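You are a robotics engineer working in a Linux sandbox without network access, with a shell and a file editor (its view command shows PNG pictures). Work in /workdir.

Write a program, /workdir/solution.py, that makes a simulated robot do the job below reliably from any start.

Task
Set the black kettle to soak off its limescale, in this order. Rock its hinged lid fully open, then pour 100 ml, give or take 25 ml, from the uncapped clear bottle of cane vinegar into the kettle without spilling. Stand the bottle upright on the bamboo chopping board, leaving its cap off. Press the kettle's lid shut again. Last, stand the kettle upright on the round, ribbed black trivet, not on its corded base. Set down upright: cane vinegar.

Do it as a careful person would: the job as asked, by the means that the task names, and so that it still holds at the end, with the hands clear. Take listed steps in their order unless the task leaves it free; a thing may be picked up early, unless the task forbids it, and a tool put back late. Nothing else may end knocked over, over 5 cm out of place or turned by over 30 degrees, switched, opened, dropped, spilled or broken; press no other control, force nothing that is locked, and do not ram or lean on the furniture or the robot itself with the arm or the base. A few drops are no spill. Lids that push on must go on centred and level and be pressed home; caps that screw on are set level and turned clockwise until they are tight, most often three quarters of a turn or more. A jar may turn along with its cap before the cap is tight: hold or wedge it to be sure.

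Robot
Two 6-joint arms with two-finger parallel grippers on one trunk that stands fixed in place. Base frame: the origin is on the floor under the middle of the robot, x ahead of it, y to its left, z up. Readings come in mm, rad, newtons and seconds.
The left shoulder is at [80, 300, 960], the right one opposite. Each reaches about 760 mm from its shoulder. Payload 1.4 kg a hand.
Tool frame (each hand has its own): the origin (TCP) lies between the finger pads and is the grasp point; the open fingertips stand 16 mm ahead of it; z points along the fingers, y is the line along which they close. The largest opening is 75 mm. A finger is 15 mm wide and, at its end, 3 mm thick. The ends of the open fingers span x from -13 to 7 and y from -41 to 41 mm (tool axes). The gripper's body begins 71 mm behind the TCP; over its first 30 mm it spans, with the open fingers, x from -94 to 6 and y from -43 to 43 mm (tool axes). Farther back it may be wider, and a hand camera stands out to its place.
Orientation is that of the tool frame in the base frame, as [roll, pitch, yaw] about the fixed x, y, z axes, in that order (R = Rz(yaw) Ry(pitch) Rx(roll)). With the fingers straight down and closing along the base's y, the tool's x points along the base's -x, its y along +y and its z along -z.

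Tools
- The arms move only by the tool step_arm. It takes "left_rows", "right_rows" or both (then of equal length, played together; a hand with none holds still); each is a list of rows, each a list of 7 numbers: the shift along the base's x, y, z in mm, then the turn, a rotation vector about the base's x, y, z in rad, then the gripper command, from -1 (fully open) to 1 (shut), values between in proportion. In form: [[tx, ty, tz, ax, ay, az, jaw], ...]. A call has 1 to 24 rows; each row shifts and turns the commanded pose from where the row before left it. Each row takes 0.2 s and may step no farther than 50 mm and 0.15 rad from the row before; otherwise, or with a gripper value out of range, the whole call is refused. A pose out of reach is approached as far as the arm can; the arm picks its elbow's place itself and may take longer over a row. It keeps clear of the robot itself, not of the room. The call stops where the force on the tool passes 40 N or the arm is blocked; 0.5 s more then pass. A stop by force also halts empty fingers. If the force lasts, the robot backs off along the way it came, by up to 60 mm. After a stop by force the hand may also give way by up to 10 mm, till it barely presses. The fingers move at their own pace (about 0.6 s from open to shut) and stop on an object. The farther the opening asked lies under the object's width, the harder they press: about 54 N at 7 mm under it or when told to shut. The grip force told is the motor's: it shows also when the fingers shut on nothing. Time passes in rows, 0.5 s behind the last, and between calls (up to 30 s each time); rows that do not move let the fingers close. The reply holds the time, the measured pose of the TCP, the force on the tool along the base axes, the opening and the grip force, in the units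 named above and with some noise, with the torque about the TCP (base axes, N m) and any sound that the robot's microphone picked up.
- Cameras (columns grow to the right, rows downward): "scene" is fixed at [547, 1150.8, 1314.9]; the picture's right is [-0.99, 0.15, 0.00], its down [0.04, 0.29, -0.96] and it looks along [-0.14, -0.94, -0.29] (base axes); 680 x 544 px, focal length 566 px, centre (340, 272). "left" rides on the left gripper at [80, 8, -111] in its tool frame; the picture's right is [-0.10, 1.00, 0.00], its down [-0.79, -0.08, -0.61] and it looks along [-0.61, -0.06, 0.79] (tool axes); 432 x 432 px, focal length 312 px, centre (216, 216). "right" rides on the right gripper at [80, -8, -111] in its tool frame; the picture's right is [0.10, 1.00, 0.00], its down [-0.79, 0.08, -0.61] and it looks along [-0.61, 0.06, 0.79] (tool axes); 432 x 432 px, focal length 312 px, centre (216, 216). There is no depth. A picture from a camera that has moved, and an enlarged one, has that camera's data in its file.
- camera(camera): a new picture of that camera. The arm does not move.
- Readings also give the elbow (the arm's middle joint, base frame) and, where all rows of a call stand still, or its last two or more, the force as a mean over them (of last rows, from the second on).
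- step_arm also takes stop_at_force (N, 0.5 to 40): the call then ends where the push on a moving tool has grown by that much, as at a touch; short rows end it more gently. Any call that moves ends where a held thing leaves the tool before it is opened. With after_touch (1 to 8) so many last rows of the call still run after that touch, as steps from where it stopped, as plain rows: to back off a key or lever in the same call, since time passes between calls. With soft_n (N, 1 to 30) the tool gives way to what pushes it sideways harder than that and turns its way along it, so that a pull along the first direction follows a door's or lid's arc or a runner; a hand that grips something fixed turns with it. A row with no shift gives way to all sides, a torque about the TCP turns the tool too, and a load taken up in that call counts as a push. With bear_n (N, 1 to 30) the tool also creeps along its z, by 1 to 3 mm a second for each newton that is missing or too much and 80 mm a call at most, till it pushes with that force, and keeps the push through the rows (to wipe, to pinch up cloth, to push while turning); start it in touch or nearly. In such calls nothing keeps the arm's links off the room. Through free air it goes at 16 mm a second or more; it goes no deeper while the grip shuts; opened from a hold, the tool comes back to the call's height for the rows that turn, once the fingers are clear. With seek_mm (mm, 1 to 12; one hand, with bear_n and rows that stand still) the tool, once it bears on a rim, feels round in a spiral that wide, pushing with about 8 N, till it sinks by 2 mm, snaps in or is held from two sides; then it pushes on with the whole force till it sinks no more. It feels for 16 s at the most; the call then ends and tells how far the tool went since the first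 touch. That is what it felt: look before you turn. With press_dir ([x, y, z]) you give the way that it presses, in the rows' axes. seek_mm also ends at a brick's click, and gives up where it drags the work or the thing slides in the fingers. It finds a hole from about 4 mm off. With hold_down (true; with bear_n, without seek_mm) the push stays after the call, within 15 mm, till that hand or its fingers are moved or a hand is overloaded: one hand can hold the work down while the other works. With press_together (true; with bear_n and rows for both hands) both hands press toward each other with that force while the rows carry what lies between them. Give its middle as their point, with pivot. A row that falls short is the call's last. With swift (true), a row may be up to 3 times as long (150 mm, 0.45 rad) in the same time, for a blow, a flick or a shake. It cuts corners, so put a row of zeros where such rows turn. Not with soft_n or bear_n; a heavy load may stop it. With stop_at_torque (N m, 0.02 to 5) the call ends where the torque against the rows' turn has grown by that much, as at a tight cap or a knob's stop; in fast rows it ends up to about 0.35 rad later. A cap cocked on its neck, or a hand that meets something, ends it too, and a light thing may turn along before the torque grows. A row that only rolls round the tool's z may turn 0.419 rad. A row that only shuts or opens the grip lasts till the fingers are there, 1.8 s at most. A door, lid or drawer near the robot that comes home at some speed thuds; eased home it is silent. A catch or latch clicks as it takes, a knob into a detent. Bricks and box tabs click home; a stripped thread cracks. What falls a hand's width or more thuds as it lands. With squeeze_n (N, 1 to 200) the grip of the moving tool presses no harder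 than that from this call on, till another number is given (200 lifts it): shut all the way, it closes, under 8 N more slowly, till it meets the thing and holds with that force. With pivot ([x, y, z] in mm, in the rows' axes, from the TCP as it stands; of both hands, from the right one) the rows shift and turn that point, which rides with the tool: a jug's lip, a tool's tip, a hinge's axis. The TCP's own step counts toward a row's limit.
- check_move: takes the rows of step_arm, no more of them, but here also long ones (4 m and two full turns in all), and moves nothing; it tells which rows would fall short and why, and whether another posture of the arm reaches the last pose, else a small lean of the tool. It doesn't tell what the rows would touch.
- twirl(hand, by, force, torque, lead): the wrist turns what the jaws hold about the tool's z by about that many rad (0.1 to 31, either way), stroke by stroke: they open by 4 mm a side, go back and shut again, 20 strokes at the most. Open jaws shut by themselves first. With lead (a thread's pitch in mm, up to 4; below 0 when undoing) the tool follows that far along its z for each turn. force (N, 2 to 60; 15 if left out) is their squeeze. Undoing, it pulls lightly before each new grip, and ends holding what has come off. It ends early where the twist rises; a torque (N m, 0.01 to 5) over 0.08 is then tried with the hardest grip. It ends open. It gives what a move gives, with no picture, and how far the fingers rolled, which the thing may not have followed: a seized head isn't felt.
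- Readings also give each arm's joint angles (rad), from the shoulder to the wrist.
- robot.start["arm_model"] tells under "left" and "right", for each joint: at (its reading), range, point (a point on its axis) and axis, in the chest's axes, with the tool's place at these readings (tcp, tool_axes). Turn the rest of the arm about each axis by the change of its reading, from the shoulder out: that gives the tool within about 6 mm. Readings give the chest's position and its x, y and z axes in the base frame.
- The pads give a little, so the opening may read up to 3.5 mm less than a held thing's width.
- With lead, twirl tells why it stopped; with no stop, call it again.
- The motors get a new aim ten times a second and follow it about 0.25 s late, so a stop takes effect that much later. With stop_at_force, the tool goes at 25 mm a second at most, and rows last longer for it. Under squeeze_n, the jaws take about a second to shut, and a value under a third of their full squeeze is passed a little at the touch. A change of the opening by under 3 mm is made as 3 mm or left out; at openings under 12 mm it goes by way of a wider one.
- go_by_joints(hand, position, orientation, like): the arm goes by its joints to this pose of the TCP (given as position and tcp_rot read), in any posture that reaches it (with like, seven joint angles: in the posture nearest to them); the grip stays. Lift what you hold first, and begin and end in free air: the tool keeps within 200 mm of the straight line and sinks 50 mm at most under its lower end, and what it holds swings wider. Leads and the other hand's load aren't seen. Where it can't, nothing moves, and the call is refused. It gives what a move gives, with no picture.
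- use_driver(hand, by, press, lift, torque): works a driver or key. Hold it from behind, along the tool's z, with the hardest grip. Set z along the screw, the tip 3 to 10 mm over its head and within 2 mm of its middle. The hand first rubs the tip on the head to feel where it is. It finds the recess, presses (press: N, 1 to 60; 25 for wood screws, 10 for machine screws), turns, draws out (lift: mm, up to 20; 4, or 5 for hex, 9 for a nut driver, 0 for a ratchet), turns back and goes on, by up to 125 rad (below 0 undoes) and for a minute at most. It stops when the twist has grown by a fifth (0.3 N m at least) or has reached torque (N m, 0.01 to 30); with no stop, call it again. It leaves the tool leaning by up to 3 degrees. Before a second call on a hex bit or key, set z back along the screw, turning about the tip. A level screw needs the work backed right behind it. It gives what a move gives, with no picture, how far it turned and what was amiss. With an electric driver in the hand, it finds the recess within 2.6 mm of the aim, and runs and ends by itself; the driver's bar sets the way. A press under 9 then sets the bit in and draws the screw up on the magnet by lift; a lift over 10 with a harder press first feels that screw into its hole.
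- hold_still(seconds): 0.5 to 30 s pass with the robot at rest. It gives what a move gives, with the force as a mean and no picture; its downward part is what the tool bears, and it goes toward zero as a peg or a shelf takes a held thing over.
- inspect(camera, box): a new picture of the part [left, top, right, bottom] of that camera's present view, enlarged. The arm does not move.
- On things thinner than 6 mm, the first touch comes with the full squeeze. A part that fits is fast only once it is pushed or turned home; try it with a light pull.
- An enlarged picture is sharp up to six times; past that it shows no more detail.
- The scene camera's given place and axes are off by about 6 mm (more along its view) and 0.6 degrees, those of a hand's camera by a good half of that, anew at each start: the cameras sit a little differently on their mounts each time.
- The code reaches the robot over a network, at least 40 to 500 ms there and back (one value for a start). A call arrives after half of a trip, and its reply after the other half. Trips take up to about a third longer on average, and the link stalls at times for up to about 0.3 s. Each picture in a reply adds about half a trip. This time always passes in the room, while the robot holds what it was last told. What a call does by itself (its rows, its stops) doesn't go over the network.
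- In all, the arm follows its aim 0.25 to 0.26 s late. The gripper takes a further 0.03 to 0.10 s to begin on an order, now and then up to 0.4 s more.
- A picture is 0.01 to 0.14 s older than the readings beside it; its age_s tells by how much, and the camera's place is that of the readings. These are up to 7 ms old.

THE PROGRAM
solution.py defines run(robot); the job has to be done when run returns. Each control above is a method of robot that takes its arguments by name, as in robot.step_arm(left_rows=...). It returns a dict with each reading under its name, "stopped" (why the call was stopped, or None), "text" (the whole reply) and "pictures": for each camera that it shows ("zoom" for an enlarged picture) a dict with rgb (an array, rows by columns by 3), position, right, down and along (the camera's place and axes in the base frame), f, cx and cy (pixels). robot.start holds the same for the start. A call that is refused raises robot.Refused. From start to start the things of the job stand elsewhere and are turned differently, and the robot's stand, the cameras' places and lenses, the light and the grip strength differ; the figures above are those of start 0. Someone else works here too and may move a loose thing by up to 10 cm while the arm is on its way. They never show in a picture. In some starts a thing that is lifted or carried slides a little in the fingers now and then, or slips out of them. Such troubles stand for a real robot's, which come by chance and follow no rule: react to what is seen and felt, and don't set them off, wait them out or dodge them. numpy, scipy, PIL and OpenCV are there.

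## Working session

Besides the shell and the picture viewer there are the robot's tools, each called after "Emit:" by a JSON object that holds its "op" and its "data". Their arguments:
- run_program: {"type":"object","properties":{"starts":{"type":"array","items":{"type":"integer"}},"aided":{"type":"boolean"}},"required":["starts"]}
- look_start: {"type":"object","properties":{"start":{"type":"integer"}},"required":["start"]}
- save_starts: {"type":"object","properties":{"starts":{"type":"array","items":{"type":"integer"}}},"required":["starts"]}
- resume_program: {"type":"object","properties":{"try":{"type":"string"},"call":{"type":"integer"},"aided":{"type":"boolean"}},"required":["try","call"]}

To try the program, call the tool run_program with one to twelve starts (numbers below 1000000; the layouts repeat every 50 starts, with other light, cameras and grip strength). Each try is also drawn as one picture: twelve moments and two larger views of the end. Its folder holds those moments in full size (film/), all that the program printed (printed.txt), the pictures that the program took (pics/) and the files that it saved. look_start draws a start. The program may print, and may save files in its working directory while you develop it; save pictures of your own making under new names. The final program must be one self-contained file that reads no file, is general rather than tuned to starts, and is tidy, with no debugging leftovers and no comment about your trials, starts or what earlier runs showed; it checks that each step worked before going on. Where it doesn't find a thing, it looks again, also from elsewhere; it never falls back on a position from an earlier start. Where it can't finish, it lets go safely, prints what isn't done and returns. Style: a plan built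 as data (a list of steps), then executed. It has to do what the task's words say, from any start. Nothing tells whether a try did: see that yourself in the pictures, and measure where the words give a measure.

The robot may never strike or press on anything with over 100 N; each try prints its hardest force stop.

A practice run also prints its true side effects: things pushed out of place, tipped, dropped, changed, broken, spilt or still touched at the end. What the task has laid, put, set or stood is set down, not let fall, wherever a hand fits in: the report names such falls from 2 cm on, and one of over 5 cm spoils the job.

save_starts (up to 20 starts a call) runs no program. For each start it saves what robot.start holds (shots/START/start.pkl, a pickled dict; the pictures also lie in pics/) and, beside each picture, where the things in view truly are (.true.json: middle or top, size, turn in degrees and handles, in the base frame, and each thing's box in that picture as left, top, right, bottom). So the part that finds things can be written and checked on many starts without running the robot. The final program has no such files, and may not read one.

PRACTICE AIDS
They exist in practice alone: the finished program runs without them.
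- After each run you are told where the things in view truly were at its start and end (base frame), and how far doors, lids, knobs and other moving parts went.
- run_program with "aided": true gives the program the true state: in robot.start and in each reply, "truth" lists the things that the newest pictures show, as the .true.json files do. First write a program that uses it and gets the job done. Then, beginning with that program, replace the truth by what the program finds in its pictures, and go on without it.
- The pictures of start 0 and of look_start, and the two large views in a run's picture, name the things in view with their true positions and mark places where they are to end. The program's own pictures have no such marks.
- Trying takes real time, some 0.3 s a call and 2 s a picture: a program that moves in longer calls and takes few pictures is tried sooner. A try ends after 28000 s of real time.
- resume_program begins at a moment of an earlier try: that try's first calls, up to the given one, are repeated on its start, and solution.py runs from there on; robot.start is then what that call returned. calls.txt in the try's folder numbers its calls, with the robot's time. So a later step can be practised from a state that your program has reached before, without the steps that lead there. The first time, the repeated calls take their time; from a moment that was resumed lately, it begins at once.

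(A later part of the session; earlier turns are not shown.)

```bash
cd /workdir; cat src/job.py
```

```text
# ---------------------------------------------------------------- the job

REST = {"left": frame(aim(70, 46), (125, 478, 1200)), "right": frame(aim(0, 46), (250, -300, 1200))}
LOOKOUTS = {"left": [frame(aim(-30, 60), (265, 182, 1190)), frame(aim(5, 60), (295, 320, 1190))],
            "right": [frame(aim(20, 60), (282, -219, 1190))]}
CLUTTER = 100.0
NECK, BELLY, HANDLE_GRIP = 178.0, 88.0, np.array([125.0, 0, 102])
KETTLE_WEIGHT, BOTTLE_WEIGHT, NEWTONS_PER_ML = 11.8, 0.15, 0.0102
WANTED_ML, LEEWAY_ML = 100.0, 25.0
# How much (ml) the bottle's shape keeps back at each tilt (degrees).
TILTS = np.array([70.0, 74, 77, 80, 83, 86, 88, 90, 92, 94, 96])
KEPT_ML = np.array([349.0, 328, 302, 261, 207, 151, 114, 79, 48, 22, 7])


def ranked(*choices):
    """All combinations of some lists of choices, those from the fronts of the lists first."""
    combinations = sorted(itertools.product(*map(enumerate, choices)), key=lambda c: sum(rank for rank, _ in c))
    return [[value for _, value in combination] for combination in combinations]


def choose(arm, path_of, options, posts, least, fingers=True):
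    """The first path that the arm can follow at some distance from the posts."""
    for option in options:
        path = path_of(*option)
        if all(arm.room(pose) > 0.03 for pose in path) and all(arm.clear(pose, posts, fingers) > least for pose in path):
            return path
    raise Trouble(f"the {arm.hand} arm has no clear way")


def grip_at(point, yaw, pitch, depth=0.0):
    rot = aim(yaw, pitch)
    return frame(rot, point + depth * rot[:, 2])


def riding(pose, start, end):
    """Where a pose goes that is fixed to something which moves from start to end."""
    return end @ np.linalg.inv(start) @ pose


def at_height(pose, height):
    return shifted(pose, (height - pose[2, 3]) * Z)


def tilt_of(pose):
    return np.degrees(np.arccos(np.clip(pose[2, 2], -1, 1)))


def tilt_keeping(content):
    return np.interp(-content, -KEPT_ML, TILTS)


def aside(a, b):
    """The distance between two places, seen from above."""
    return np.linalg.norm(a[:2] - b[:2])


class Job:
    def __init__(self, link):
        self.link, self.scene = link, SceneCamera(link)
        self.left, self.right = Arm(link, "left"), Arm(link, "right")
        self.eyes = {arm: HandCamera(link, arm) for arm in (self.right, self.left)}
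        self.kettle, self.bottle, self.trivet = Kettle(), Bottle(), Trivet()
        self.things = [self.kettle, self.bottle, self.trivet]
        self.trivet_sighting, self.spot = None, None
        self.scale, self.tare, self.full, self.content, self.tilt_error = None, None, None, 220.0, 1.5

    # ---- getting about and looking

    def posts(self, clutter=25.0, without=None):
        known = [thing for thing in self.things if thing.pose is not None and thing is not without]
        return np.vstack([counter_post(clutter)] + [thing.posts() for thing in known])

    def level_at(self, place):
        """The height of what a thing stands on at a place."""
        on_trivet = self.trivet.pose is not None and aside(place, self.trivet.place()) < 85
        on_board = self.spot is not None and aside(place, self.spot) < 85
        return COUNTER + LEDGE * (on_trivet or on_board)

    def rest(self, arm):
        if apart(arm.goal, REST[arm.hand])[0] > 40:
            arm.travel(REST[arm.hand], self.posts(CLUTTER))

    def get_ready(self):
        for arm, eye in self.eyes.items():
            arm.follow([shifted(arm.goal, X * min(0.0, 245 - arm.goal[0, 3]))])
            arm.travel(frame(aim(0, 46), (250, BASE[arm.hand][1], 1200)), self.posts(0))
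            eye.calibrate()
            self.rest(arm)

    def from_lookouts(self, arm, seek):
        """The first thing that seek makes of a hand's pictures of the counter, or None."""
        found = None
        for pose in LOOKOUTS[arm.hand]:
            arm.travel(pose, self.posts(CLUTTER))
            found = seek(self.eyes[arm].take())
            if found is not None:
                break
        self.rest(arm)
        return found

    def sight(self, thing):
        """A thing as the scene camera shows it: where it was or, failing that, anywhere. None if it doesn't."""
        others = [t for t in self.things if thing is self.trivet and t is not thing and t.pose is not None]
        found = thing.pose is not None and self.scene.confirm(thing, others)
        for level in (COUNTER, COUNTER + LEDGE, COUNTER):
            found = found or self.scene.find(thing, level)
            if found and thing is not self.trivet and found.place()[2] != self.level_at(found.place()):
                found = None
        return found

    def survey(self):
        """Find every thing: with the scene camera or, where that fails, with the hands' cameras."""
        sighted = []
        for thing in self.things:
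            found, doubt = self.sight(thing), 12.0
            if found:
                sighted.append(found)
                self.scene.calibrate(sighted)
            for arm in self.eyes:
                if not found:
                    found, doubt = self.from_lookouts(arm, lambda p: discover(p, thing, COUNTER, lambda _: p, 0.04)), 25.0
            if not found:
                raise Trouble(f"the {thing.name} is not to be seen")
            thing.pose, thing.lid, thing.doubt = found.pose, found.lid, doubt
        for found in sighted:
            getattr(self, found.name).pose = found.pose
        self.trivet_sighting = next((found for found in sighted if found.name == "trivet"), None)
        self.link.note("survey", sighted)

    def check_trivet(self, arm):
        """Make sure that nobody has moved the trivet."""
        if self.trivet_sighting:
            covering = [thing.at(arm.pose() @ arm.load.seat) if thing is arm.load.thing else thing
                        for thing in (self.kettle, self.bottle)]
            found = self.scene.confirm(self.trivet_sighting, covering)
            self.link.note("trivet", found, self.trivet_sighting)
            if not found or aside(found.place(), self.trivet_sighting.place()) > 20:
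                raise Trouble("the trivet is not where it was last seen")

    def view(self, arm, thing, distance, elevation):
        """Look at the whole of a thing with a hand's camera."""
        target = thing.place() + thing.middle * Z

        def path_of(round_by, lower, farther):
            yaw, down = arm.radial(target) + round_by, elevation - lower
            eye = target - (distance + farther) * aim(yaw, down)[:, 2]
            return [frame(aim(yaw, down + 38), eye) @ frame(position=-self.eyes[arm].mount[:3, 3])]

        options = ranked((0, 10, -10, 20, -20), (0, 6, -6, 12, -12, 18), (0, 30, -30, 60, 90, 130))
        arm.travel(choose(arm, path_of, options, self.posts(60), 30)[0], self.posts(CLUTTER))
        self.eyes[arm].look(thing, max(thing.doubt, 12.0), 0.15)

    def make_sure_of(self, *things):
        for thing in things:
            if thing.doubt:
                self.view(self.right, thing, 335, 30 if thing is self.trivet else 25)

    # ---- taking hold and letting go

    def reach(self, arm, thing, grip, stops, jaw=-1.0):
        """Bring the open fingers to a grip, looking at the thing from each stop (distance back, rise) on the way."""
        relative = np.linalg.inv(thing.pose) @ grip
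        arm.jaw = jaw
        for k, stop in enumerate(stops):
            pose = drawn_back(thing.pose @ relative, *stop)
            if k:
                arm.way_out = (jaw, *stops[0])
                arm.follow([pose], 15)
            else:
                arm.travel(pose, self.posts(CLUTTER))
            arm.settle(2.0 if k else 5.0)
            self.eyes[arm].look(thing, 4.0 if k else 7.0, 0.03)
        arm.follow([thing.pose @ relative], 10)
        arm.settle(1.2)

    def pinch(self, arm, squeeze, least, most):
        gap = arm.grip(1, squeeze_n=squeeze)
        self.link.note("pinch", arm)
        if not least < gap < most:
            raise Trouble(f"the {arm.hand} fingers closed to {gap:.0f} mm")

    def take_up(self, arm, thing, weight):
        seat = np.linalg.inv(arm.goal) @ thing.pose
        arm.load = Load(thing, arm.goal, seat, arm.reading("finger_gap"))
        arm.weight, arm.centre = weight, carry(seat, 0.6 * thing.middle * Z)

    def holds(self, arm):
        return abs(arm.reading("finger_gap") - arm.load.gap) < 6

    def let_go(self, arm):
        """Open the fingers and draw them back the way they came."""
        if arm.load:
            thing, pose = arm.load.thing, arm.pose() @ arm.load.seat
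            yaw = np.arctan2(pose[1, 0], pose[0, 0])
            thing.pose = frame(turn(yaw * Z), (*pose[:2, 3], self.level_at(pose[:3, 3])))
        arm.load, arm.weight = None, 0.0
        if arm.way_out:
            jaw, back, rise = arm.way_out
            arm.grip(jaw)
            arm.goal, arm.trim, arm.way_out = arm.pose(), np.zeros(6), None
            arm.follow([drawn_back(arm.goal, 0.4 * back, 0.5 * rise), drawn_back(arm.goal, back, rise)], 15)
        arm.jaw = -1.0

    def put_back(self, arm):
        if arm.load and self.holds(arm):
            move = self.haul if arm.load.thing is self.kettle else self.stand_bottle
            move(arm, arm.load.home)
            self.let_go(arm)

    def withdraw(self):
        """Put back what is held, let go, and take both hands out of the way."""
        for arm in self.eyes:
            for action in (self.put_back, self.put_back, self.let_go, self.rest):
                with contextlib.suppress(Trouble):
                    action(arm)

    # ---- the kettle and its lid

    def kettle_errand(self):
        """The turn and the shift that would put the kettle close by the trivet, with its handle to the right."""
        away = self.kettle.place() - self.trivet.place()
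        shift = away * (212 / np.linalg.norm(away) - 1)
        return wrap(np.radians(self.right.radial(self.kettle.place() + shift) - 98) - self.kettle.yaw()), shift

    def walk_kettle(self, angle, shift):
        """Turn the kettle by the knob of its shut lid. Twisting it to and fro lets it shift without tipping."""
        arm, kettle = self.right, self.kettle
        twists = int(np.clip(np.linalg.norm(shift) / 22 - abs(angle) + 0.6, 0, 4))
        shift = shift * min(1.0, 25 * (abs(angle) + twists) / np.linalg.norm(shift))

        def path_of(pitch, round_by, share):
            end = 1.04 * share * angle
            turns = np.array([0, end] + [end - np.copysign(0.5, angle), end] * twists)
            run = np.r_[0, np.cumsum(np.abs(np.diff(turns)))]
            knob = carry(kettle.pose, KNOB)
            grip = grip_at(knob, arm.radial(knob) - np.degrees(turns.min() + turns.max()) / 2 + round_by, pitch, -5)
            marks = np.union1d(run, np.arange(0, run[-1], 0.1))[1:]
            steps = [np.r_[shift[:2] * share * mark / run[-1], np.interp(mark, run, turns)] for mark in marks]
            path = [riding(grip, kettle.pose, kettle.moved(step)) for step in steps]
            return [drawn_back(grip, 80, 25), grip, *path, drawn_back(path[-1], 80, 25)]

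        options = [[*option, share] for share in (1, 0.7, 0.45)
                   for option in ranked((34, 38, 42, 30, 46), (0, 8, -8, 16, -16, 24, -24))]
        _, grip, *path, _ = choose(arm, path_of, options, self.posts(), 8, fingers=False)
        planned = kettle.pose
        self.reach(arm, kettle, grip, [(80, 25), (12, 8)])
        self.pinch(arm, 200, 17, 28)
        self.take_up(arm, kettle, 0.0)
        try:
            arm.follow([riding(pose, planned, kettle.pose) for pose in path], 12, 0.07)
        finally:
            self.let_go(arm)
        self.eyes[arm].look(kettle, 8.0, 0.12)

    def turn_kettle(self):
        """Leave the kettle so that the right hand can work its lid and its handle."""
        self.make_sure_of(self.trivet, self.kettle)
        for _ in range(7):
            angle, shift = self.kettle_errand()
            self.link.note("errand", angle, shift)
            if abs(angle) < 0.17 and np.linalg.norm(shift) < 16:
                return
            self.walk_kettle(angle / np.ceil(abs(angle) / 1.3), shift)
        raise Trouble("the kettle does not turn")

    def swing_lid(self, angle):
        """Take the lid by its knob and lead it round its hinge."""
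        arm, kettle = self.right, self.kettle
        self.make_sure_of(kettle)

        def path_of(pitch, round_by):
            grip = grip_at(KNOB, 90 + round_by, pitch, -4)
            count = int(abs(angle - kettle.lid) / 0.07) + 2
            path = [kettle.pose @ lid_frame(a) @ grip for a in np.linspace(kettle.lid, angle, count)]
            return [drawn_back(path[0], 80, 25), *path, drawn_back(path[-1], 80, 25)]

        options = ranked((30, 34, 26, 38, 42), (0, 8, -8, 16, -16, 24, -24))
        posts = np.vstack([self.posts(without=kettle), kettle.at(kettle.pose).posts()])
        _, grip, *path, _ = choose(arm, path_of, options, posts, 5, fingers=False)
        planned = kettle.pose
        self.reach(arm, kettle, grip, [(80, 15), (15, 0)] if kettle.lid > 0.5 else [(80, 25), (12, 8)])
        self.pinch(arm, 25, 8, 28)
        arm.follow([riding(pose, planned, kettle.pose) for pose in path], 8, 0.07)
        kettle.lid = np.clip(angle, 0, LID_OPEN)

    def open_lid(self):
        if self.kettle.lid < 0.2:
            self.turn_kettle()
        self.swing_lid(LID_OPEN + 0.07)
        self.let_go(self.right)
        self.eyes[self.right].look(self.kettle, 6.0, 0.05, 0.1)
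        if self.kettle.lid < LID_OPEN - 0.1:
            raise Trouble("the lid is not fully open")

    def shut_lid(self):
        arm = self.right
        self.view(arm, self.kettle, 360, 20)
        self.swing_lid(0.0)
        shut = arm.goal
        arm.follow([shifted(shut, -35 * Z)], 8)
        arm.follow([shut], 15)
        self.let_go(arm)
        self.eyes[arm].look(self.kettle, 6.0, 0.05, 0.1)
        if self.kettle.lid > 0.06:
            raise Trouble("the lid is not shut")

    def haul(self, arm, end):
        """Lift the kettle, bring it over and ease it down. The soft arm lags too far under this weight to pause
        in the air, so it is all one slow call."""
        start = arm.goal
        height = max(start[2, 3], end[2, 3]) + 28
        over = [between(at_height(start, height), at_height(end, height), t) for t in np.linspace(0, 1, 9)]
        arm.goal = end
        arm.send([arm.order_for(start), *map(arm.order_for, over), arm.order_for(end), arm.order_for(end, 0.0)],
                 49, 0.148, stop_at_force=40)
        self.link.note("down", arm)
        if not self.holds(arm) or apart(arm.pose(), end)[0] > 25:
            raise Trouble("the kettle has not come down where it should")

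    def kettle_to_trivet(self):
        arm, kettle = self.right, self.kettle
        self.make_sure_of(self.trivet, kettle)
        target = self.trivet.place() + LEDGE * Z

        def path_of(pitch, round_by, spin):
            grip = kettle.pose @ grip_at(HANDLE_GRIP, 90 + round_by, pitch, 8)
            down = riding(grip, kettle.pose, nudged(kettle.pose, np.r_[target - kettle.place(), 0, 0, np.radians(spin)]))
            return [drawn_back(grip, 80, 15), grip, shifted(grip, 130 * Z), shifted(down, 130 * Z), down,
                    drawn_back(down, 80, 15)]

        turning = arm.radial(target) - arm.radial(kettle.place())
        options = ranked((20, 24, 28), (0, -6, 6), turning + np.array([-10, 0, -25, 15]))
        _, grip, _, _, down, _ = choose(arm, path_of, options, self.posts(10, kettle), 15)
        end = riding(kettle.pose, grip, down)
        self.reach(arm, kettle, grip, [(80, 15), (40, 5)], -0.4)
        self.pinch(arm, 200, 15, 30)
        self.take_up(arm, kettle, KETTLE_WEIGHT)
        self.check_trivet(arm)
        self.haul(arm, end @ np.linalg.inv(arm.load.seat))
        self.check_trivet(arm)
        self.let_go(arm)
        self.eyes[arm].look(kettle, 8.0)
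        self.rest(arm)
        if aside(kettle.place(), target) > 25:
            raise Trouble("the kettle is off the middle of the trivet")

    # ---- the bottle

    def check_seat(self, arm, most):
        """Make sure that the bottle is in the fingers and has slid no more than so many mm."""
        if not self.holds(arm):
            raise Trouble("the bottle has slipped from the fingers")
        self.eyes[arm].look_at_load()
        if apart(arm.load.home @ arm.load.seat, self.bottle.pose)[0] > most:
            raise Trouble("the bottle has slid in the fingers")

    def lift_bottle(self, arm, height):
        self.take_up(arm, self.bottle, BOTTLE_WEIGHT + NEWTONS_PER_ML * self.content)
        arm.send([arm.order_for(arm.goal, share) for share in (0.25, 0.5, 0.75, 1)], 10, 0.04)
        arm.follow([shifted(arm.goal, height * Z)], 8)
        arm.settle(4.0, 2)

    def stand_bottle(self, arm, end, check=None):
        """Bring the bottle to where the tool's pose would stand it, and lower it till it rests there."""
        foot = riding(self.bottle.pose, arm.load.home, end)[:3, 3]
        end = shifted(end, foot - (end @ arm.load.seat)[:3, 3])
        height = end[2, 3] + COUNTER + LEDGE + 24 - foot[2]
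        arm.follow([at_height(arm.goal, max(height, arm.goal[2, 3])), at_height(end, height)], 18)
        if check:
            check(arm)
        arm.follow([shifted(end, 12 * Z)], 10)
        arm.settle(3.0)
        path = arm.line([shifted(end, -8 * Z)], 3.0)
        arm.goal = end
        arm.send([arm.order_for(pose, 1 - (k + 1) / len(path)) for k, pose in enumerate(path)], 10, 0.04)
        if (arm.pose() @ arm.load.seat)[2, 3] > foot[2] + 3:
            arm.send([arm.order_for(shifted(end, -depth * Z), 0.0) for depth in (11, 14, 17)], 10, 0.04)
        self.link.note("down", arm)
        if (arm.pose() @ arm.load.seat)[2, 3] > foot[2] + 14:
            raise Trouble("something is under the bottle")

    def release_bottle(self, arm):
        self.let_go(arm)
        self.eyes[arm].look(self.bottle, 6.0)
        self.rest(arm)

    def carry_bottle(self, target, check=None):
        """With the left hand, take the bottle by its neck and stand it at a place."""
        arm, bottle = self.left, self.bottle
        self.rest(self.right)
        self.view(arm, bottle, 290, 15)
        neck, height = bottle.place() + NECK * Z, COUNTER + LEDGE + 24 + NECK

        def path_of(pitch, round_by):
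            grip = grip_at(neck, arm.radial(neck) + round_by, pitch)
            end = grip_at(target + NECK * Z, arm.radial(target) + round_by, pitch)
            over = [between(at_height(grip, height), at_height(end, height), t) for t in (0, 0.5, 1)]
            return [drawn_back(grip, 90, 15), grip, *over, end, drawn_back(end, 90, 15)]

        options = ranked((12, 8, 16, 4, 20, 0, 25, -4, 30, -8), (0, 10, -10, 20, -20))
        _, grip, *_, end, _ = choose(arm, path_of, options, self.posts(20, bottle), 15)
        self.reach(arm, bottle, grip, [(90, 15), (30, 0)])
        self.pinch(arm, 30, 20, 32)
        self.lift_bottle(arm, height - neck[2])
        self.check_seat(arm, 10)
        self.stand_bottle(arm, end, check)
        self.release_bottle(arm)
        if aside(bottle.place(), target) > 30:
            raise Trouble("the bottle does not stand where it should")

    def bottle_to_trivet(self):
        self.make_sure_of(self.trivet)
        if aside(self.bottle.place(), self.trivet.place()) > 30:
            self.carry_bottle(self.trivet.place() + LEDGE * Z, self.check_trivet)

    def bottle_to_board(self):
        if self.spot is None:
            self.spot = free_spot(self.scene.take(), self.trivet.place())
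        if self.spot is None:
            self.spot = self.from_lookouts(self.left, lambda picture: free_spot(picture, self.trivet.place()))
        if self.spot is None:
            raise Trouble("no free place on the chopping board is to be seen")
        self.link.note("spot", self.spot)
        if aside(self.bottle.place(), self.spot) > 30:
            self.carry_bottle(self.spot)

    # ---- weighing and pouring

    def belly_grip(self, foot):
        arm = self.right

        def path_of(pitch, round_by):
            grip = grip_at(foot + BELLY * Z, arm.radial(foot) + round_by, pitch, 2)
            return [drawn_back(grip, 100, 15), grip, shifted(grip, 90 * Z)]

        options = ranked((18, 21, 24, 27, 30), (0, -8, 8, -16, 16, -24, 24))
        return choose(arm, path_of, options, self.posts(18, self.bottle), 12)[1]

    def weigh(self):
        """The load on the right hand (N, but for a constant), from how far its soft joints give.
        Coming to the same place from above and from below cancels their friction."""
        arm = self.right
        arm.trim = np.zeros(6)
        arm.follow([self.scale], 20)
        order, dither, gives = arm.order_for(self.scale), np.array([0, 0.03, 0.03, 0.06, 0, 0]), []
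        arm.anchor(order)
        for side in [-1] + [1, -1] * 4:
            arm.send([order + side * share * dither for share in (0.6, 1, 0.75, 0.5, 0.25, 0, 0)], 49, 0.148)
            gives.append(arm.joints() - order)
        per_newton = sag("right", joints_of_pose("right", self.scale), 1.0, np.zeros(3))
        trust = STIFFNESS * per_newton * (0, 1, 1, 1, 0, 0)
        self.link.note("weigh", np.array(gives[1:]), per_newton, trust)
        return np.mean(gives[1:], 0) @ trust / (per_newton @ trust)

    def weigh_empty_hand(self):
        self.make_sure_of(self.trivet)
        self.scale = shifted(self.belly_grip(self.trivet.place() + LEDGE * Z), 55 * Z)
        self.right.travel(self.scale, self.posts(CLUTTER))
        self.tare = self.weigh()

    def weigh_bottle(self):
        self.content = (self.weigh() - self.tare - BOTTLE_WEIGHT) / NEWTONS_PER_ML
        self.full = self.full or self.content
        self.right.weight = BOTTLE_WEIGHT + NEWTONS_PER_ML * self.content

    def tip(self, tilt):
        """Tip the bottle over the kettle's mouth, let it run till it stops, and right it. Returns the tilt reached."""
        arm, kettle, seat = self.right, self.kettle, self.right.load.seat
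        facing = np.arctan2(*self.scale[1::-1, 2])
        upright = turn(Z * (facing - np.arctan2(*arm.load.home[1::-1, 2]))) @ self.bottle.pose[:3, :3]

        def pose_at(degrees, yaw):
            a, along = np.radians(degrees), heading(yaw)
            rot = turn(along * a) @ turn(Z * (yaw - facing)) @ upright
            height = max(60, 67 / np.tan(a) + 29 / np.sin(a) + 28)
            lip = kettle.place() + (RIM + height) * Z - 20 * np.cross(along, Z)
            return frame(rot, lip - rot @ (LIP * Z)) @ np.linalg.inv(seat)

        def path_of(round_by):
            poses = [pose_at(a, kettle.yaw() + np.radians(90 + round_by)) for a in (55, 62, 68, tilt - 6, tilt - 3, tilt)]
            return [at_height(between(self.scale, poses[0], 0.4), poses[0][2, 3]), *poses]

        options = ranked((0, 8, -8, 16, -16, 24, -24))
        *lead, nearer, near, last = choose(arm, path_of, options, self.posts(without=self.bottle), 5, fingers=False)
        try:
            arm.follow(lead, 20, 0.09)
            arm.settle(3.0)
            if np.linalg.norm(self.eyes[arm].measure(kettle, 8.0, 0.05, 0.05)[1][:2]) > 18:
                raise Trouble("the kettle is not where it was last seen")
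            arm.follow([nearer, near], 6, 0.012)
            behind = tilt - 3 - tilt_of(arm.pose() @ seat)
            axis = unit(np.cross(Z, (last @ seat)[:3, 2]))
            arm.follow([nudged(last, np.r_[0, 0, 0, axis * np.radians(behind)])], 4, 0.007)
            self.link.call("hold_still", seconds=7)
            self.link.note("tip", arm, seat, tilt)
            return tilt_of(arm.pose() @ seat)
        finally:
            now = tilt_of(arm.pose() @ seat)
            arm.follow([pose for pose in lead[::-1] if tilt_of(pose @ seat) < now] + [self.scale], 20, 0.07)

    def pour(self):
        """Pour in two or three goes. Each is weighed, which also shows what tilt the next one needs."""
        arm, bottle = self.right, self.bottle
        self.bottle_to_trivet()
        self.make_sure_of(self.kettle)
        if self.kettle.lid < LID_OPEN - 0.15:
            self.open_lid()
        self.view(arm, bottle, 290, 15)
        self.reach(arm, bottle, self.belly_grip(bottle.place()), [(100, 15), (50, 0)])
        self.pinch(arm, 28, 50, 61)
        self.lift_bottle(arm, 50)
        self.check_seat(arm, 12)
        self.weigh_bottle()
        for _ in range(6):
            missing = WANTED_ML - (self.full - self.content)
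            if missing < 10:
                break
            self.check_seat(arm, 20)
            wish = self.content - (60 if missing > 85 else missing - 2)
            reached = self.tip(tilt_keeping(wish) + self.tilt_error)
            self.weigh_bottle()
            self.tilt_error = reached - tilt_keeping(self.content)
            self.link.note("poured", self.full, self.content, reached, self.tilt_error)
        self.check_seat(arm, 30)
        self.stand_bottle(arm, arm.load.home)
        self.release_bottle(arm)
        poured = self.full - self.content
        if poured < WANTED_ML - LEEWAY_ML:
            raise Trouble(f"only {poured:.0f} ml have run out")
        print(f"Poured {poured:.0f} ml by weight" + ", which is too much" * bool(poured > WANTED_ML + LEEWAY_ML))

    def check_result(self):
        self.survey()
        if aside(self.bottle.place(), self.spot) > 60 or aside(self.kettle.place(), self.trivet.place()) > 60:
            raise Trouble("the bottle or the kettle is not in its place")


# ---------------------------------------------------------------- the plan

TRIES = 5
PLAN = [
    ("take the hands out of the view", Job.get_ready),
    ("find the kettle, the bottle and the trivet", Job.survey),
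    ("turn the kettle so that its lid and handle are in reach", Job.turn_kettle),
    ("rock the lid fully open", Job.open_lid),
    ("weigh the empty pouring hand", Job.weigh_empty_hand),
    ("pass the bottle to the pouring hand by way of the trivet", Job.bottle_to_trivet),
    ("pour 100 ml of vinegar into the kettle", Job.pour),
    ("stand the bottle on the chopping board", Job.bottle_to_board),
    ("press the lid shut", Job.shut_lid),
    ("stand the kettle on the trivet", Job.kettle_to_trivet),
    ("see that all stands where it should", Job.check_result),
]


def carry_out(job, words, step):
    """Try a step until its checks pass. After any trouble the hands withdraw and everything is looked at anew."""
    for attempt in range(TRIES):
        try:
            if attempt and step is not Job.survey:
                job.survey()
            step(job)
            return True
        except (Trouble, ValueError, IndexError, cv2.error) as trouble:
            print(f"Trouble with '{words}': {trouble}")
            job.link.note("trouble")
            job.withdraw()
    return False


def run(robot):
    job = Job(Link(robot))
    for number, (words, step) in enumerate(PLAN):
        if not carry_out(job, words, step):
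            print("Not done: " + "; ".join(words for words, _ in PLAN[number:]))
            return
    print("Done")
```

```bash
cd /workdir; cat src/arm.py src/eyes.py
```

```text
# ---------------------------------------------------------------- moving an arm

STIFFNESS = np.array([80.0, 80.0, 80.0, 10.0, 10.0, 10.0])
SAFE_LOW = np.maximum(LOW + 0.01, [-9, -9, 0.42, -9, -9, -9])
SAFE_HIGH = HIGH - 0.01
FINGER_BALLS = np.array([[-3, 2, 8, 9], [-5, 4, -10, 11], [-14, 6, -35, 16], [-25, 6, -58, 20]], float)
HAND_BALLS = np.array([[-20, 24, -88, 27], [-20, -24, -88, 27], [-68, 24, -88, 27], [-68, -24, -88, 27],
                       [-44, 0, -135, 38], [-44, 0, -170, 42], [40, 0, -115, 18], [80, 0, -116, 28]], float)


class Trouble(Exception):
    """A step did not go as planned."""


class Link:
    """The robot's controls, with the newest readings kept at hand."""

    def __init__(self, robot):
        self.robot, self.start, self.state = robot, robot.start, robot.start

    def call(self, control, **arguments):
        try:
            reply = getattr(self.robot, control)(**arguments)
        except self.robot.Refused as refusal:
            raise Trouble(f"{control} was refused: {refusal}") from refusal
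        if "left_position" in reply:
            self.state = reply
        return reply


@dataclass
class Load:
    """A thing in the fingers: the tool's pose where it was taken, its own pose in the tool frame, the fingers' gap."""

    thing: object
    home: np.ndarray
    seat: np.ndarray
    gap: float


def pose_of_joints(hand, q):
    return frame(*forward(hand, q)[::-1])


def joints_of_pose(hand, pose):
    return inverse(hand, pose[:3, 3], pose[:3, :3])[0]


def between(a, b, share):
    rot = turn(share * rotvec(b[:3, :3] @ a[:3, :3].T)) @ a[:3, :3]
    return frame(rot, a[:3, 3] + share * (b[:3, 3] - a[:3, 3]))


def apart(a, b):
    return np.linalg.norm(b[:3, 3] - a[:3, 3]), np.linalg.norm(rotvec(b[:3, :3] @ a[:3, :3].T))


def shifted(pose, shift):
    return frame(position=shift) @ pose


def drawn_back(pose, distance, rise=0.0):
    return shifted(pose, rise * Z - distance * unit(pose[:3, 2] * (1, 1, 0)))


def sag(hand, q, weight, centre):
    """How far each joint gives under a weight (N) that hangs at a point of the tool frame."""
    points, axes, tcp, rot = chain(hand, q)
    torque = (np.cross(tcp + rot @ centre - points, -weight * Z) * axes).sum(1) / 1000
    return torque / STIFFNESS


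def counter_post(height):
    """The counter and what lies on it up to some height, as one very wide post."""
    return [[10300.0, 0.0, COUNTER + height, 10000.0]]


def clearance(hand, q, posts, fingers=True):
    """The least distance between the arm and upright posts (x, y, top, radius)."""
    points, _, tcp, rot = chain(hand, q)
    balls = HAND_BALLS
    if fingers:
        side = FINGER_BALLS + (0, 37.5, 0, 0)
        balls = np.vstack([balls, side, side * (1, -1, 1, 1)])
    forearm = [points[3] + share * (points[2] - points[3]) for share in (0, 0.3, 0.6, 1)]
    centres, radii = np.vstack([tcp + balls[:, :3] @ rot.T, forearm]), np.r_[balls[:, 3], [42] * 4]
    aside = np.linalg.norm(centres[:, None, :2] - posts[:, :2], axis=2) - posts[:, 3]
    above = centres[:, 2:] - posts[:, 2]
    distance = np.hypot(np.maximum(aside, 0), np.maximum(above, 0)) + np.minimum(np.maximum(aside, above), 0)
    return (distance - radii[:, None]).min()


class Arm:
    """One arm. Poses are true ones: 'offsets' is what the camera has shown the joints' readings to be off by."""

    def __init__(self, link, hand):
        self.link, self.hand = link, hand
        self.offsets, self.trim = np.zeros(6), np.zeros(6)
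        self.load, self.weight, self.centre, self.way_out = None, 0.0, np.zeros(3), None
        self.jaw, self.order = -1.0, self.read()
        self.goal = self.pose()

    def reading(self, name):
        return self.link.state[f"{self.hand}_{name}"]

    def read(self):
        return frame(Rotation.from_euler("xyz", self.reading("tcp_rot")).as_matrix(), self.reading("position"))

    def joints(self):
        return joints_of_pose(self.hand, self.read())

    def pose(self, change=0.0):
        return pose_of_joints(self.hand, self.joints() + self.offsets + change)

    def correct(self, change):
        self.goal = pose_of_joints(self.hand, joints_of_pose(self.hand, self.goal) + change)
        self.offsets = self.offsets + change

    def radial(self, point):
        return np.degrees(np.arctan2(*(point - BASE[self.hand])[1::-1]))

    def order_for(self, pose, share=1.0):
        q = joints_of_pose(self.hand, pose) - self.offsets
        return q + self.trim - sag(self.hand, q, share * self.weight, self.centre)

    def room(self, pose):
        """How far the joints stay from their limits at a pose (rad); below 0 it is out of reach."""
        q = joints_of_pose(self.hand, pose)
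        if np.linalg.norm(forward(self.hand, q)[0] - pose[:3, 3]) > 0.5:
            return -1.0
        return min((q - self.offsets - SAFE_LOW).min(), (SAFE_HIGH - q + self.offsets).min())

    def clear(self, pose, posts, fingers=True):
        return clearance(self.hand, joints_of_pose(self.hand, pose), posts, fingers)

    def send(self, orders, step=40.0, swing=0.12, **options):
        """Run through joint orders in rows of at most so many mm and rad."""
        poses = [self.order]
        for q in orders:
            start, end = poses[-1], pose_of_joints(self.hand, np.clip(q, SAFE_LOW, SAFE_HIGH))
            length, angle = apart(start, end)
            count = max(1, int(np.ceil(max(length / step, angle / swing))))
            poses += [between(start, end, (k + 1) / count) for k in range(count)]
        rows = [[*(b - a)[:3, 3].tolist(), *rotvec(b[:3, :3] @ a[:3, :3].T).tolist(), self.jaw]
                for a, b in zip(poses, poses[1:])]
        for first in range(0, len(rows), 24):
            reply = self.link.call("step_arm", **{f"{self.hand}_rows": rows[first:first + 24]}, **options)
            self.order = poses[min(first + 24, len(rows))]
            if reply["stopped"] or "out of reach" in reply["text"]:
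                self.order, self.goal, self.trim = self.read(), self.pose(), np.zeros(6)
                raise Trouble(f"the {self.hand} arm stopped: {reply['stopped'] or 'out of reach'}")

    def line(self, poses, step=40.0, swing=0.12):
        """Poses along straight lines from the present goal through the given ones."""
        path = [self.goal]
        for end in poses:
            length, angle = apart(path[-1], end)
            count = max(1, int(np.ceil(max(length / step, angle / swing))))
            path += [between(path[-1], end, (k + 1) / count) for k in range(count)]
        return path[1:]

    def follow(self, poses, step=30.0, swing=0.1, **options):
        path = self.line(poses, step, swing)
        self.goal = path[-1]
        self.send([self.order_for(pose) for pose in path], min(49.0, 2 * step), min(0.148, 2 * swing), **options)

    def travel(self, pose, posts):
        """Go by the joints, on the shortest of a few routes that keeps clear of the posts."""
        def steps(stops):
            return [a + (b - a) * (k + 1) / count for a, b in zip(stops, stops[1:])
                    for count in [int(np.abs(b - a).max() / 0.08) + 1] for k in range(count)]

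        def detours(q):
            return [[], [q - (0, 0.2, 0, 0, 0, 0)], [q - (0, 0.45, 0, 0, 0, 0)], [np.r_[q[0], -0.45, 1.3, 1.4, 0, 0]]]

        start, end = joints_of_pose(self.hand, self.goal), joints_of_pose(self.hand, pose)
        routes = sorted((steps([start, *a, *b, end]) for a in detours(start) for b in detours(end)), key=len)
        ends = [clearance(self.hand, q, posts) - 4 for q in (start, end)]

        def spare(route):
            wanted = [min(35, ends[0] + 3 * k, ends[1] + 3 * (len(route) - 1 - k)) for k in range(len(route))]
            return min(clearance(self.hand, q, posts) - least for q, least in zip(route, wanted))

        route = next((route for route in routes if spare(route) >= 0), None) or max(routes, key=spare)
        self.goal, self.trim = pose, np.zeros(6)
        self.send([q - self.offsets for q in route], 49.0, 0.148)

    def settle(self, within=1.5, tries=3):
        """Take up what the soft joints are short of the goal."""
        for _ in range(tries):
            length, angle = apart(self.pose(), self.goal)
            if length < within and angle < within / 120:
                break
            self.trim = self.trim + 0.9 * (joints_of_pose(self.hand, self.goal) - self.offsets - self.joints())
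            self.send([self.order_for(self.goal)], 12.0, 0.05)

    def anchor(self, order):
        """Give the arm a joint order as an absolute pose, so that no error is left over from earlier rows."""
        pose = pose_of_joints(self.hand, order)
        self.link.call("go_by_joints", hand=self.hand, position=pose[:3, 3].tolist(),
                       orientation=Rotation.from_matrix(pose[:3, :3]).as_euler("xyz").tolist(),
                       like=list(self.reading("joint angles")))
        self.order = pose

    def grip(self, jaw, **options):
        self.jaw = float(jaw)
        self.link.call("step_arm", **{f"{self.hand}_rows": [[0.0] * 6 + [self.jaw]]}, **options)
        return self.reading("finger_gap")


# ---------------------------------------------------------------- looking

WORK_AREA = ((320, 840), (-480, 330))
BOARD_SIZE = (460, 372)
FINGER = np.array([[-50.6, 39.9, -35.2], [-18.5, 37.9, 1.7], [-5.6, 37.8, 15.8], [6.2, 38.2, 16.6],
                   [4.8, 41.0, 14.2], [5.0, 45.4, -11.3], [5.8, 57.4, -41.7]])

# The joints' readings are off in ways that turn the hand more than they shift it, and by some play besides.
OFFSET_MODES = np.radians([[0, 1.9, -2.4, 2.4, 0, 0], [-0.9, 0, 0, 0, 1.7, 0], [0, 0, 0, 0, 0, 2.5]])
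JOINT_PLAY = np.radians([0.3, 0.3, 0.4, 0.6, 0.6, 0.5])


def match(sights, camera_of, start, spread, reaches):
    """Fit a camera (six numbers) and the things it shows (x, y, yaw and lid of each) to (picture, thing) pairs."""
    def sighting(k, picture, thing):
        return picture, thing.marks, lambda x: thing.seen_from(camera_of(x[:6]), x[6 + 4 * k:10 + 4 * k])
    return fit([sighting(k, *sight) for k, sight in enumerate(sights)], start, np.maximum(spread, 1e-4), reaches)


def search(picture, thing, level):
    """The likeliest poses of a thing within the work area, the best first."""
    (x0, x1), (y0, y1) = WORK_AREA
    places = np.mgrid[x0:x1:thing.grain, y0:y1:thing.grain].reshape(2, -1).T
    facing = np.arctan2(*(picture.pose[:2, 3] - places).T[::-1])
    poses = np.tile(np.eye(4), (len(places), 1, 1))
    poses[:, :3, :3] = Rotation.from_rotvec(np.outer(facing, Z)).as_matrix()
    poses[:, :2, 3], poses[:, 2, 3] = places, level
    to_camera = np.linalg.inv(picture.pose) @ poses
    model = to_camera[np.argmin(np.linalg.norm(places - places.mean(0), axis=1))]
    changes = to_camera @ np.linalg.inv(model)
    scores = scan(picture, thing.round_marks((model, model)), (model, model), changes, 0.4 * thing.grain)
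    for _ in range(5):
        best = np.argmax(scores)
        yield poses[best]
        scores[np.linalg.norm(places - places[best], axis=1) < 60] = -1


def turnings(picture, thing):
    """The thing at those turns of its body and its lid that a picture bears out best."""
    shifts = np.array([frame(position=(u, v, 0)) for u in (-2.5, 0, 2.5) for v in (-2.5, 0, 2.5)])

    def support(guess):
        to_camera = guess.seen_from(picture.pose)
        marks = guess.marks(to_camera)
        blur = np.clip(1.8 * picture.f / to_camera[0][2, 3], 1, 4).round()
        return (scan(picture, marks, to_camera, shifts, blur).max() - 0.4) * len(marks[0].points)

    guesses = [thing.at(thing.moved((0, 0, yaw)), lid) for yaw in np.arange(0, 6.28, 0.25) for lid in (0, LID_OPEN)]
    return sorted(guesses, key=support, reverse=True)[:3]


def locate(picture, thing, slack, wobble):
    """The thing as a picture shows it within slack (mm) of its pose, or None. Wobble (rad) is the camera's doubt."""
    span = np.arange(-slack, slack + 1, 0.7 * thing.grain)
    guesses = np.array([(u, v, 0, 0) for u in span for v in span])
    here = thing.seen_from(picture.pose)
    changes = np.array([frame(position=picture.pose[:3, :3].T @ guess[:3]) for guess in guesses])
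    best = guesses[np.argmax(scan(picture, thing.marks(here), here, changes, 0.7 * thing.grain))]
    spread = np.r_[2, 2, 4, [wobble] * 3, slack, slack, np.array([0.25, 0.1]) * thing.has_front]
    x, (share,), _ = match([(picture, thing)], lambda x: nudged(picture.pose, x), np.r_[np.zeros(6), best],
                           spread, (8, 5, 3, 2, 1.5))
    if share < LEAST_SHARE:
        return None
    found = thing.at(thing.moved(x[6:]), thing.lid + x[9])
    found.share, found.picture = share, picture
    return found


def discover(wide, thing, level, close_up, wobble):
    """The thing as found anywhere in a wide picture and borne out by a closer one, or None."""
    for pose in search(wide, thing, level):
        guess = thing.at(pose, thing.lid)
        picture = close_up(guess)
        rivals = turnings(picture, guess) if thing.has_front else [guess]
        found = [locate(picture, rival, 18.0, wobble) for rival in rivals]
        found = [rival for rival in found if rival and rival.genuine(picture)]
        if found:
            return max(found, key=lambda r: (r.share - 0.5) * len(r.marks(r.seen_from(picture.pose))[0].points))
    return None


def free_spot(picture, near):
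    """A place on the chopping board with bare wood all round it, or None."""
    level, cell = COUNTER + LEDGE, 4.0
    colours = cv2.GaussianBlur(np.log(picture.rgb.astype(np.float32) + 8), (0, 0), 1)
    pixels = picture.project(np.mgrid[400:800:10, -400:200:10, level:level + 1].reshape(3, -1).T)
    plain = sample(colours, pixels)[sample(picture.seen, pixels, cv2.BORDER_CONSTANT) > 0.99]
    red, green, blue = (colours - np.median(plain[plain[:, 1] >= np.median(plain[:, 1])], 0)).transpose(2, 0, 1)
    wood = picture.seen * ((red - blue > 0.09) & (red - green > 0.03) & (red > -0.5))
    u, v = np.mgrid[-520:520:cell, -520:520:cell]
    sizes = [tuple(int((side + rim) / cell) | 1 for side in BOARD_SIZE) for rim in (-48, 0, 48)]

    def board_at(yaw):
        places = u[..., None] * heading(yaw) + v[..., None] * heading(yaw + np.pi / 2) + (580, 380, level)
        bare = sample(wood, picture.project(places), cv2.BORDER_CONSTANT)
        core, whole, wider = (cv2.boxFilter(bare, -1, size, normalize=False, borderType=cv2.BORDER_CONSTANT)
                              for size in sizes)
        scores = (2 * whole - core - wider) / (np.prod(sizes[1]) - np.prod(sizes[0]))
        middle = np.unravel_index(np.argmax(scores), scores.shape)
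        inside = (abs(v - v[middle]) < BOARD_SIZE[0] / 2 - 20) & (abs(u - u[middle]) < BOARD_SIZE[1] / 2 - 20)
        return scores[middle], places, ((bare > 0.5) & inside).astype(np.uint8)

    score, places, bare = max(map(board_at, np.arange(0, np.pi, np.pi / 60)), key=lambda board: board[0])
    room = cell * cv2.distanceTransform(cv2.medianBlur(bare, 7), cv2.DIST_L2, 5)
    best = np.unravel_index(np.argmax(np.minimum(room, 70) - 0.12 * np.linalg.norm(places - near, axis=2)), room.shape)
    return places[best] if score > 0.12 and room[best] > 36 else None


class SceneCamera:
    """The fixed camera: it finds things anywhere on the counter, to a centimetre or two."""

    def __init__(self, link):
        self.link = link
        self.whole = Picture(link.start["pictures"]["scene"])
        self.given = self.whole.pose

    def take(self):
        return Picture(self.link.call("camera", camera="scene")["pictures"]["scene"], self.whole.pose)

    def zoom(self, points):
        pixels, size = self.whole.project(points), np.array(self.whole.rgb.shape[1::-1])
        low = np.clip(pixels.min(0), 0, size - 20)
        box = [int(v) for v in (*low, *np.clip(pixels.max(0), low + 20, size))]
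        return Picture(self.link.call("inspect", camera="scene", box=box)["pictures"]["zoom"], self.whole.pose)

    def close_up(self, thing):
        corners = np.array([(s, 0, t) for s in (-1, 1) for t in (-1, 1)]) * thing.size
        return self.zoom(thing.place() + thing.middle * Z + corners)

    def confirm(self, thing, others=()):
        """The thing as seen near its pose, or None. What the other things cover is left out."""
        picture = self.close_up(thing)
        picture.hide([carry(np.linalg.inv(picture.pose) @ other.pose, part) for other in others for part in other.body])
        return locate(picture, thing, 30.0, 0.0005)

    def find(self, thing, level):
        wide = self.zoom([(x, y, z) for x in WORK_AREA[0] for y in WORK_AREA[1] for z in (COUNTER, COUNTER + 260)])
        return discover(wide, thing, level, self.close_up, 0.0005)

    def calibrate(self, found):
        """Things of known size show how the camera truly points."""
        spread = np.concatenate([[4, 4, 4, 0.007, 0.007, 0.007]] + [[40, 40, 0.1 * t.has_front, 0] for t in found])
        pose = self.whole.pose
        start = np.r_[(pose - self.given)[:3, 3], rotvec(pose[:3, :3] @ self.given[:3, :3].T), np.zeros(4 * len(found))]
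        x, _, _ = match([(thing.picture, thing) for thing in found], lambda x: nudged(self.given, x), start, spread,
                        (5, 4, 3, 2, 1.5, 1.2))
        self.whole.pose = nudged(self.given, x[:6])
        for k, thing in enumerate(found):
            thing.pose = thing.moved(x[6 + 4 * k:])


class HandCamera:
    """The camera on a gripper: it shows where a thing is from the fingers, and how the hand truly points."""

    def __init__(self, link, arm):
        self.link, self.arm, self.doubt = link, arm, 1.0
        side = 1 if arm.hand == "left" else -1
        right, along = unit([-0.0975 * side, 0.9952, 0]), np.array([-0.6093, -0.0597 * side, 0.7907])
        along = unit(along - right * (along @ right))
        self.mount = frame(np.c_[right, np.cross(along, right), along], [80.3, 8 * side, -110.8])

    def shoot(self):
        return self.link.call("camera", camera=self.arm.hand)["pictures"][self.arm.hand]

    def calibrate(self):
        """The open fingers' outlines, at the start and now, show how the camera sits on its mount."""
        run = np.r_[0, np.cumsum(np.linalg.norm(np.diff(FINGER, axis=0), axis=1))]
        at = np.arange(0.5, run[-1] - 1, 1.5)
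        a, b = (np.stack([np.interp(at + d, run, c) for c in FINGER.T], 1) for d in (0, 0.5))
        marks = Marks(np.vstack([a, a * (1, -1, 1)]), np.vstack([b, (2 * a - b) * (1, -1, 1)]))
        sightings = [(Picture(shot), lambda _: [marks], lambda x: [np.linalg.inv(nudged(self.mount, x))] * 2)
                     for shot in (self.link.start["pictures"][self.arm.hand], self.shoot())]
        x, shares, _ = fit(sightings, np.zeros(6), [2.5, 2.5, 2.5, 0.004, 0.004, 0.004], (7, 5, 3, 2, 1.5, 1))
        if max(shares) > 0.5:
            self.mount = nudged(self.mount, x)

    def take(self, covering=()):
        """A picture in which the gripper, and any other parts given in its frame, count as unseen."""
        picture = Picture(self.shoot(), self.arm.pose() @ self.mount)
        finger = np.vstack([FINGER, [[6, 66, -60], [-60, 66, -70], [-60, 40, -45]]])
        finger = finger + Y * (self.arm.reading("finger_gap") - 75) / 2
        body = [[8, -90, -64], [8, 90, -64], [-90, 90, -80], [-90, -90, -80]]
        picture.hide([carry(np.linalg.inv(self.mount), part) for part in (finger, finger * (1, -1, 1), body, *covering)])
        return picture

    def measure(self, thing, slack, twist, swing):
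        """What a picture shows the arm's offsets and a thing's x, y, yaw and lid to be off by.
        Slack (mm), twist and swing (rad) are the doubts about the thing's place, yaw and lid."""
        arm, load = self.arm, self.arm.load
        picture = self.take([carry(load.seat, part) for part in load.thing.body] if load else ())
        modes = np.linalg.cholesky(self.doubt ** 2 * OFFSET_MODES.T @ OFFSET_MODES + np.diag(JOINT_PLAY ** 2))
        here = thing.seen_from(picture.pose)
        middle = carry(here[0], thing.middle * Z)
        span = np.linspace(-1, 1, 29) * (0.03 + 0.08 * self.doubt + 2 * slack / middle[2])
        steps = np.array([(*(1.3 * slack * depth * unit(middle)), u, v, 0.05 * self.doubt * roll)
                          for u in span for v in span for roll in (-1, 0, 1) for depth in (-1, 0, 1)])
        changes = np.tile(np.eye(4), (len(steps), 1, 1))
        changes[:, :3, :3], changes[:, :3, 3] = Rotation.from_rotvec(steps[:, 3:]).as_matrix(), steps[:, :3]
        best = changes[np.argmax(scan(picture, thing.marks(here), here, changes, 2.0))]
        spread = np.r_[np.ones(6), slack, slack, np.array([twist, swing]) * thing.has_front + 1e-4]

        def camera_of(x):
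            return arm.pose(modes @ x) @ self.mount

        def off_best(x):
            corners = np.array([[0, 0, 0], [0, 0, 2 * thing.middle], [60, 0, thing.middle], [0, 60, thing.middle]])
            miss = carry(thing.seen_from(camera_of(x[:6]), x[6:])[0], corners) - carry(best @ here[0], corners)
            return np.r_[(miss / (1, 1, 6)).ravel(), x / spread]

        start = least_squares(off_best, np.zeros(10), x_scale=spread, max_nfev=8).x
        x, (share,), _ = match([(picture, thing)], camera_of, start, spread, (7, 6, 4, 3, 2, 1.5, 1.2))
        self.link.note("look", picture, thing.seen_from(camera_of(x[:6]), x[6:]), thing, x, spread, share)
        if share < LEAST_SHARE or np.abs(x / spread).max() > 5:
            raise Trouble(f"the {thing.name} is not where it was last seen")
        return modes @ x[:6], x[6:]

    def look(self, thing, slack, twist=0.1, swing=0.03):
        """Correct a thing's pose and the arm's offsets from a picture."""
        change, x = self.measure(thing, slack, twist, swing)
        self.arm.correct(change)
        thing.pose, thing.lid, thing.doubt = thing.moved(x), thing.lid + x[3], 0.0
        self.doubt = 0.3

    def look_at_load(self):
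        """Correct the pose that the held thing has in the fingers."""
        load, picture = self.arm.load, self.take()

        def seat_of(x):
            return frame(turn(x[3:]), x[:3]) @ load.seat

        def to_camera(x):
            return [np.linalg.inv(self.mount) @ seat_of(x)] * 2

        here, span = to_camera(np.zeros(6)), np.arange(-18, 19, 2.0)
        guesses = np.array([(u, 0, v, 0, a, 0) for u in span for v in span[5:-5] for a in (-0.08, -0.04, 0, 0.04, 0.08)])
        changes = np.array([to_camera(guess)[0] for guess in guesses]) @ np.linalg.inv(here[0])
        best = guesses[np.argmax(scan(picture, load.thing.marks(here), here, changes, 2.0))]
        x, (share,), _ = fit([(picture, load.thing.marks, to_camera)], best, [8, 1, 3, 0.01, 0.04, 0.01], (4, 3, 2, 1.5))
        self.link.note("seat", picture, to_camera(x), load.thing, x, share)
        if share < LEAST_SHARE:
            raise Trouble(f"the {load.thing.name} does not sit in the fingers as it should")
        load.seat = seat_of(x * (1, 0, 1, 0, 1, 0))
```

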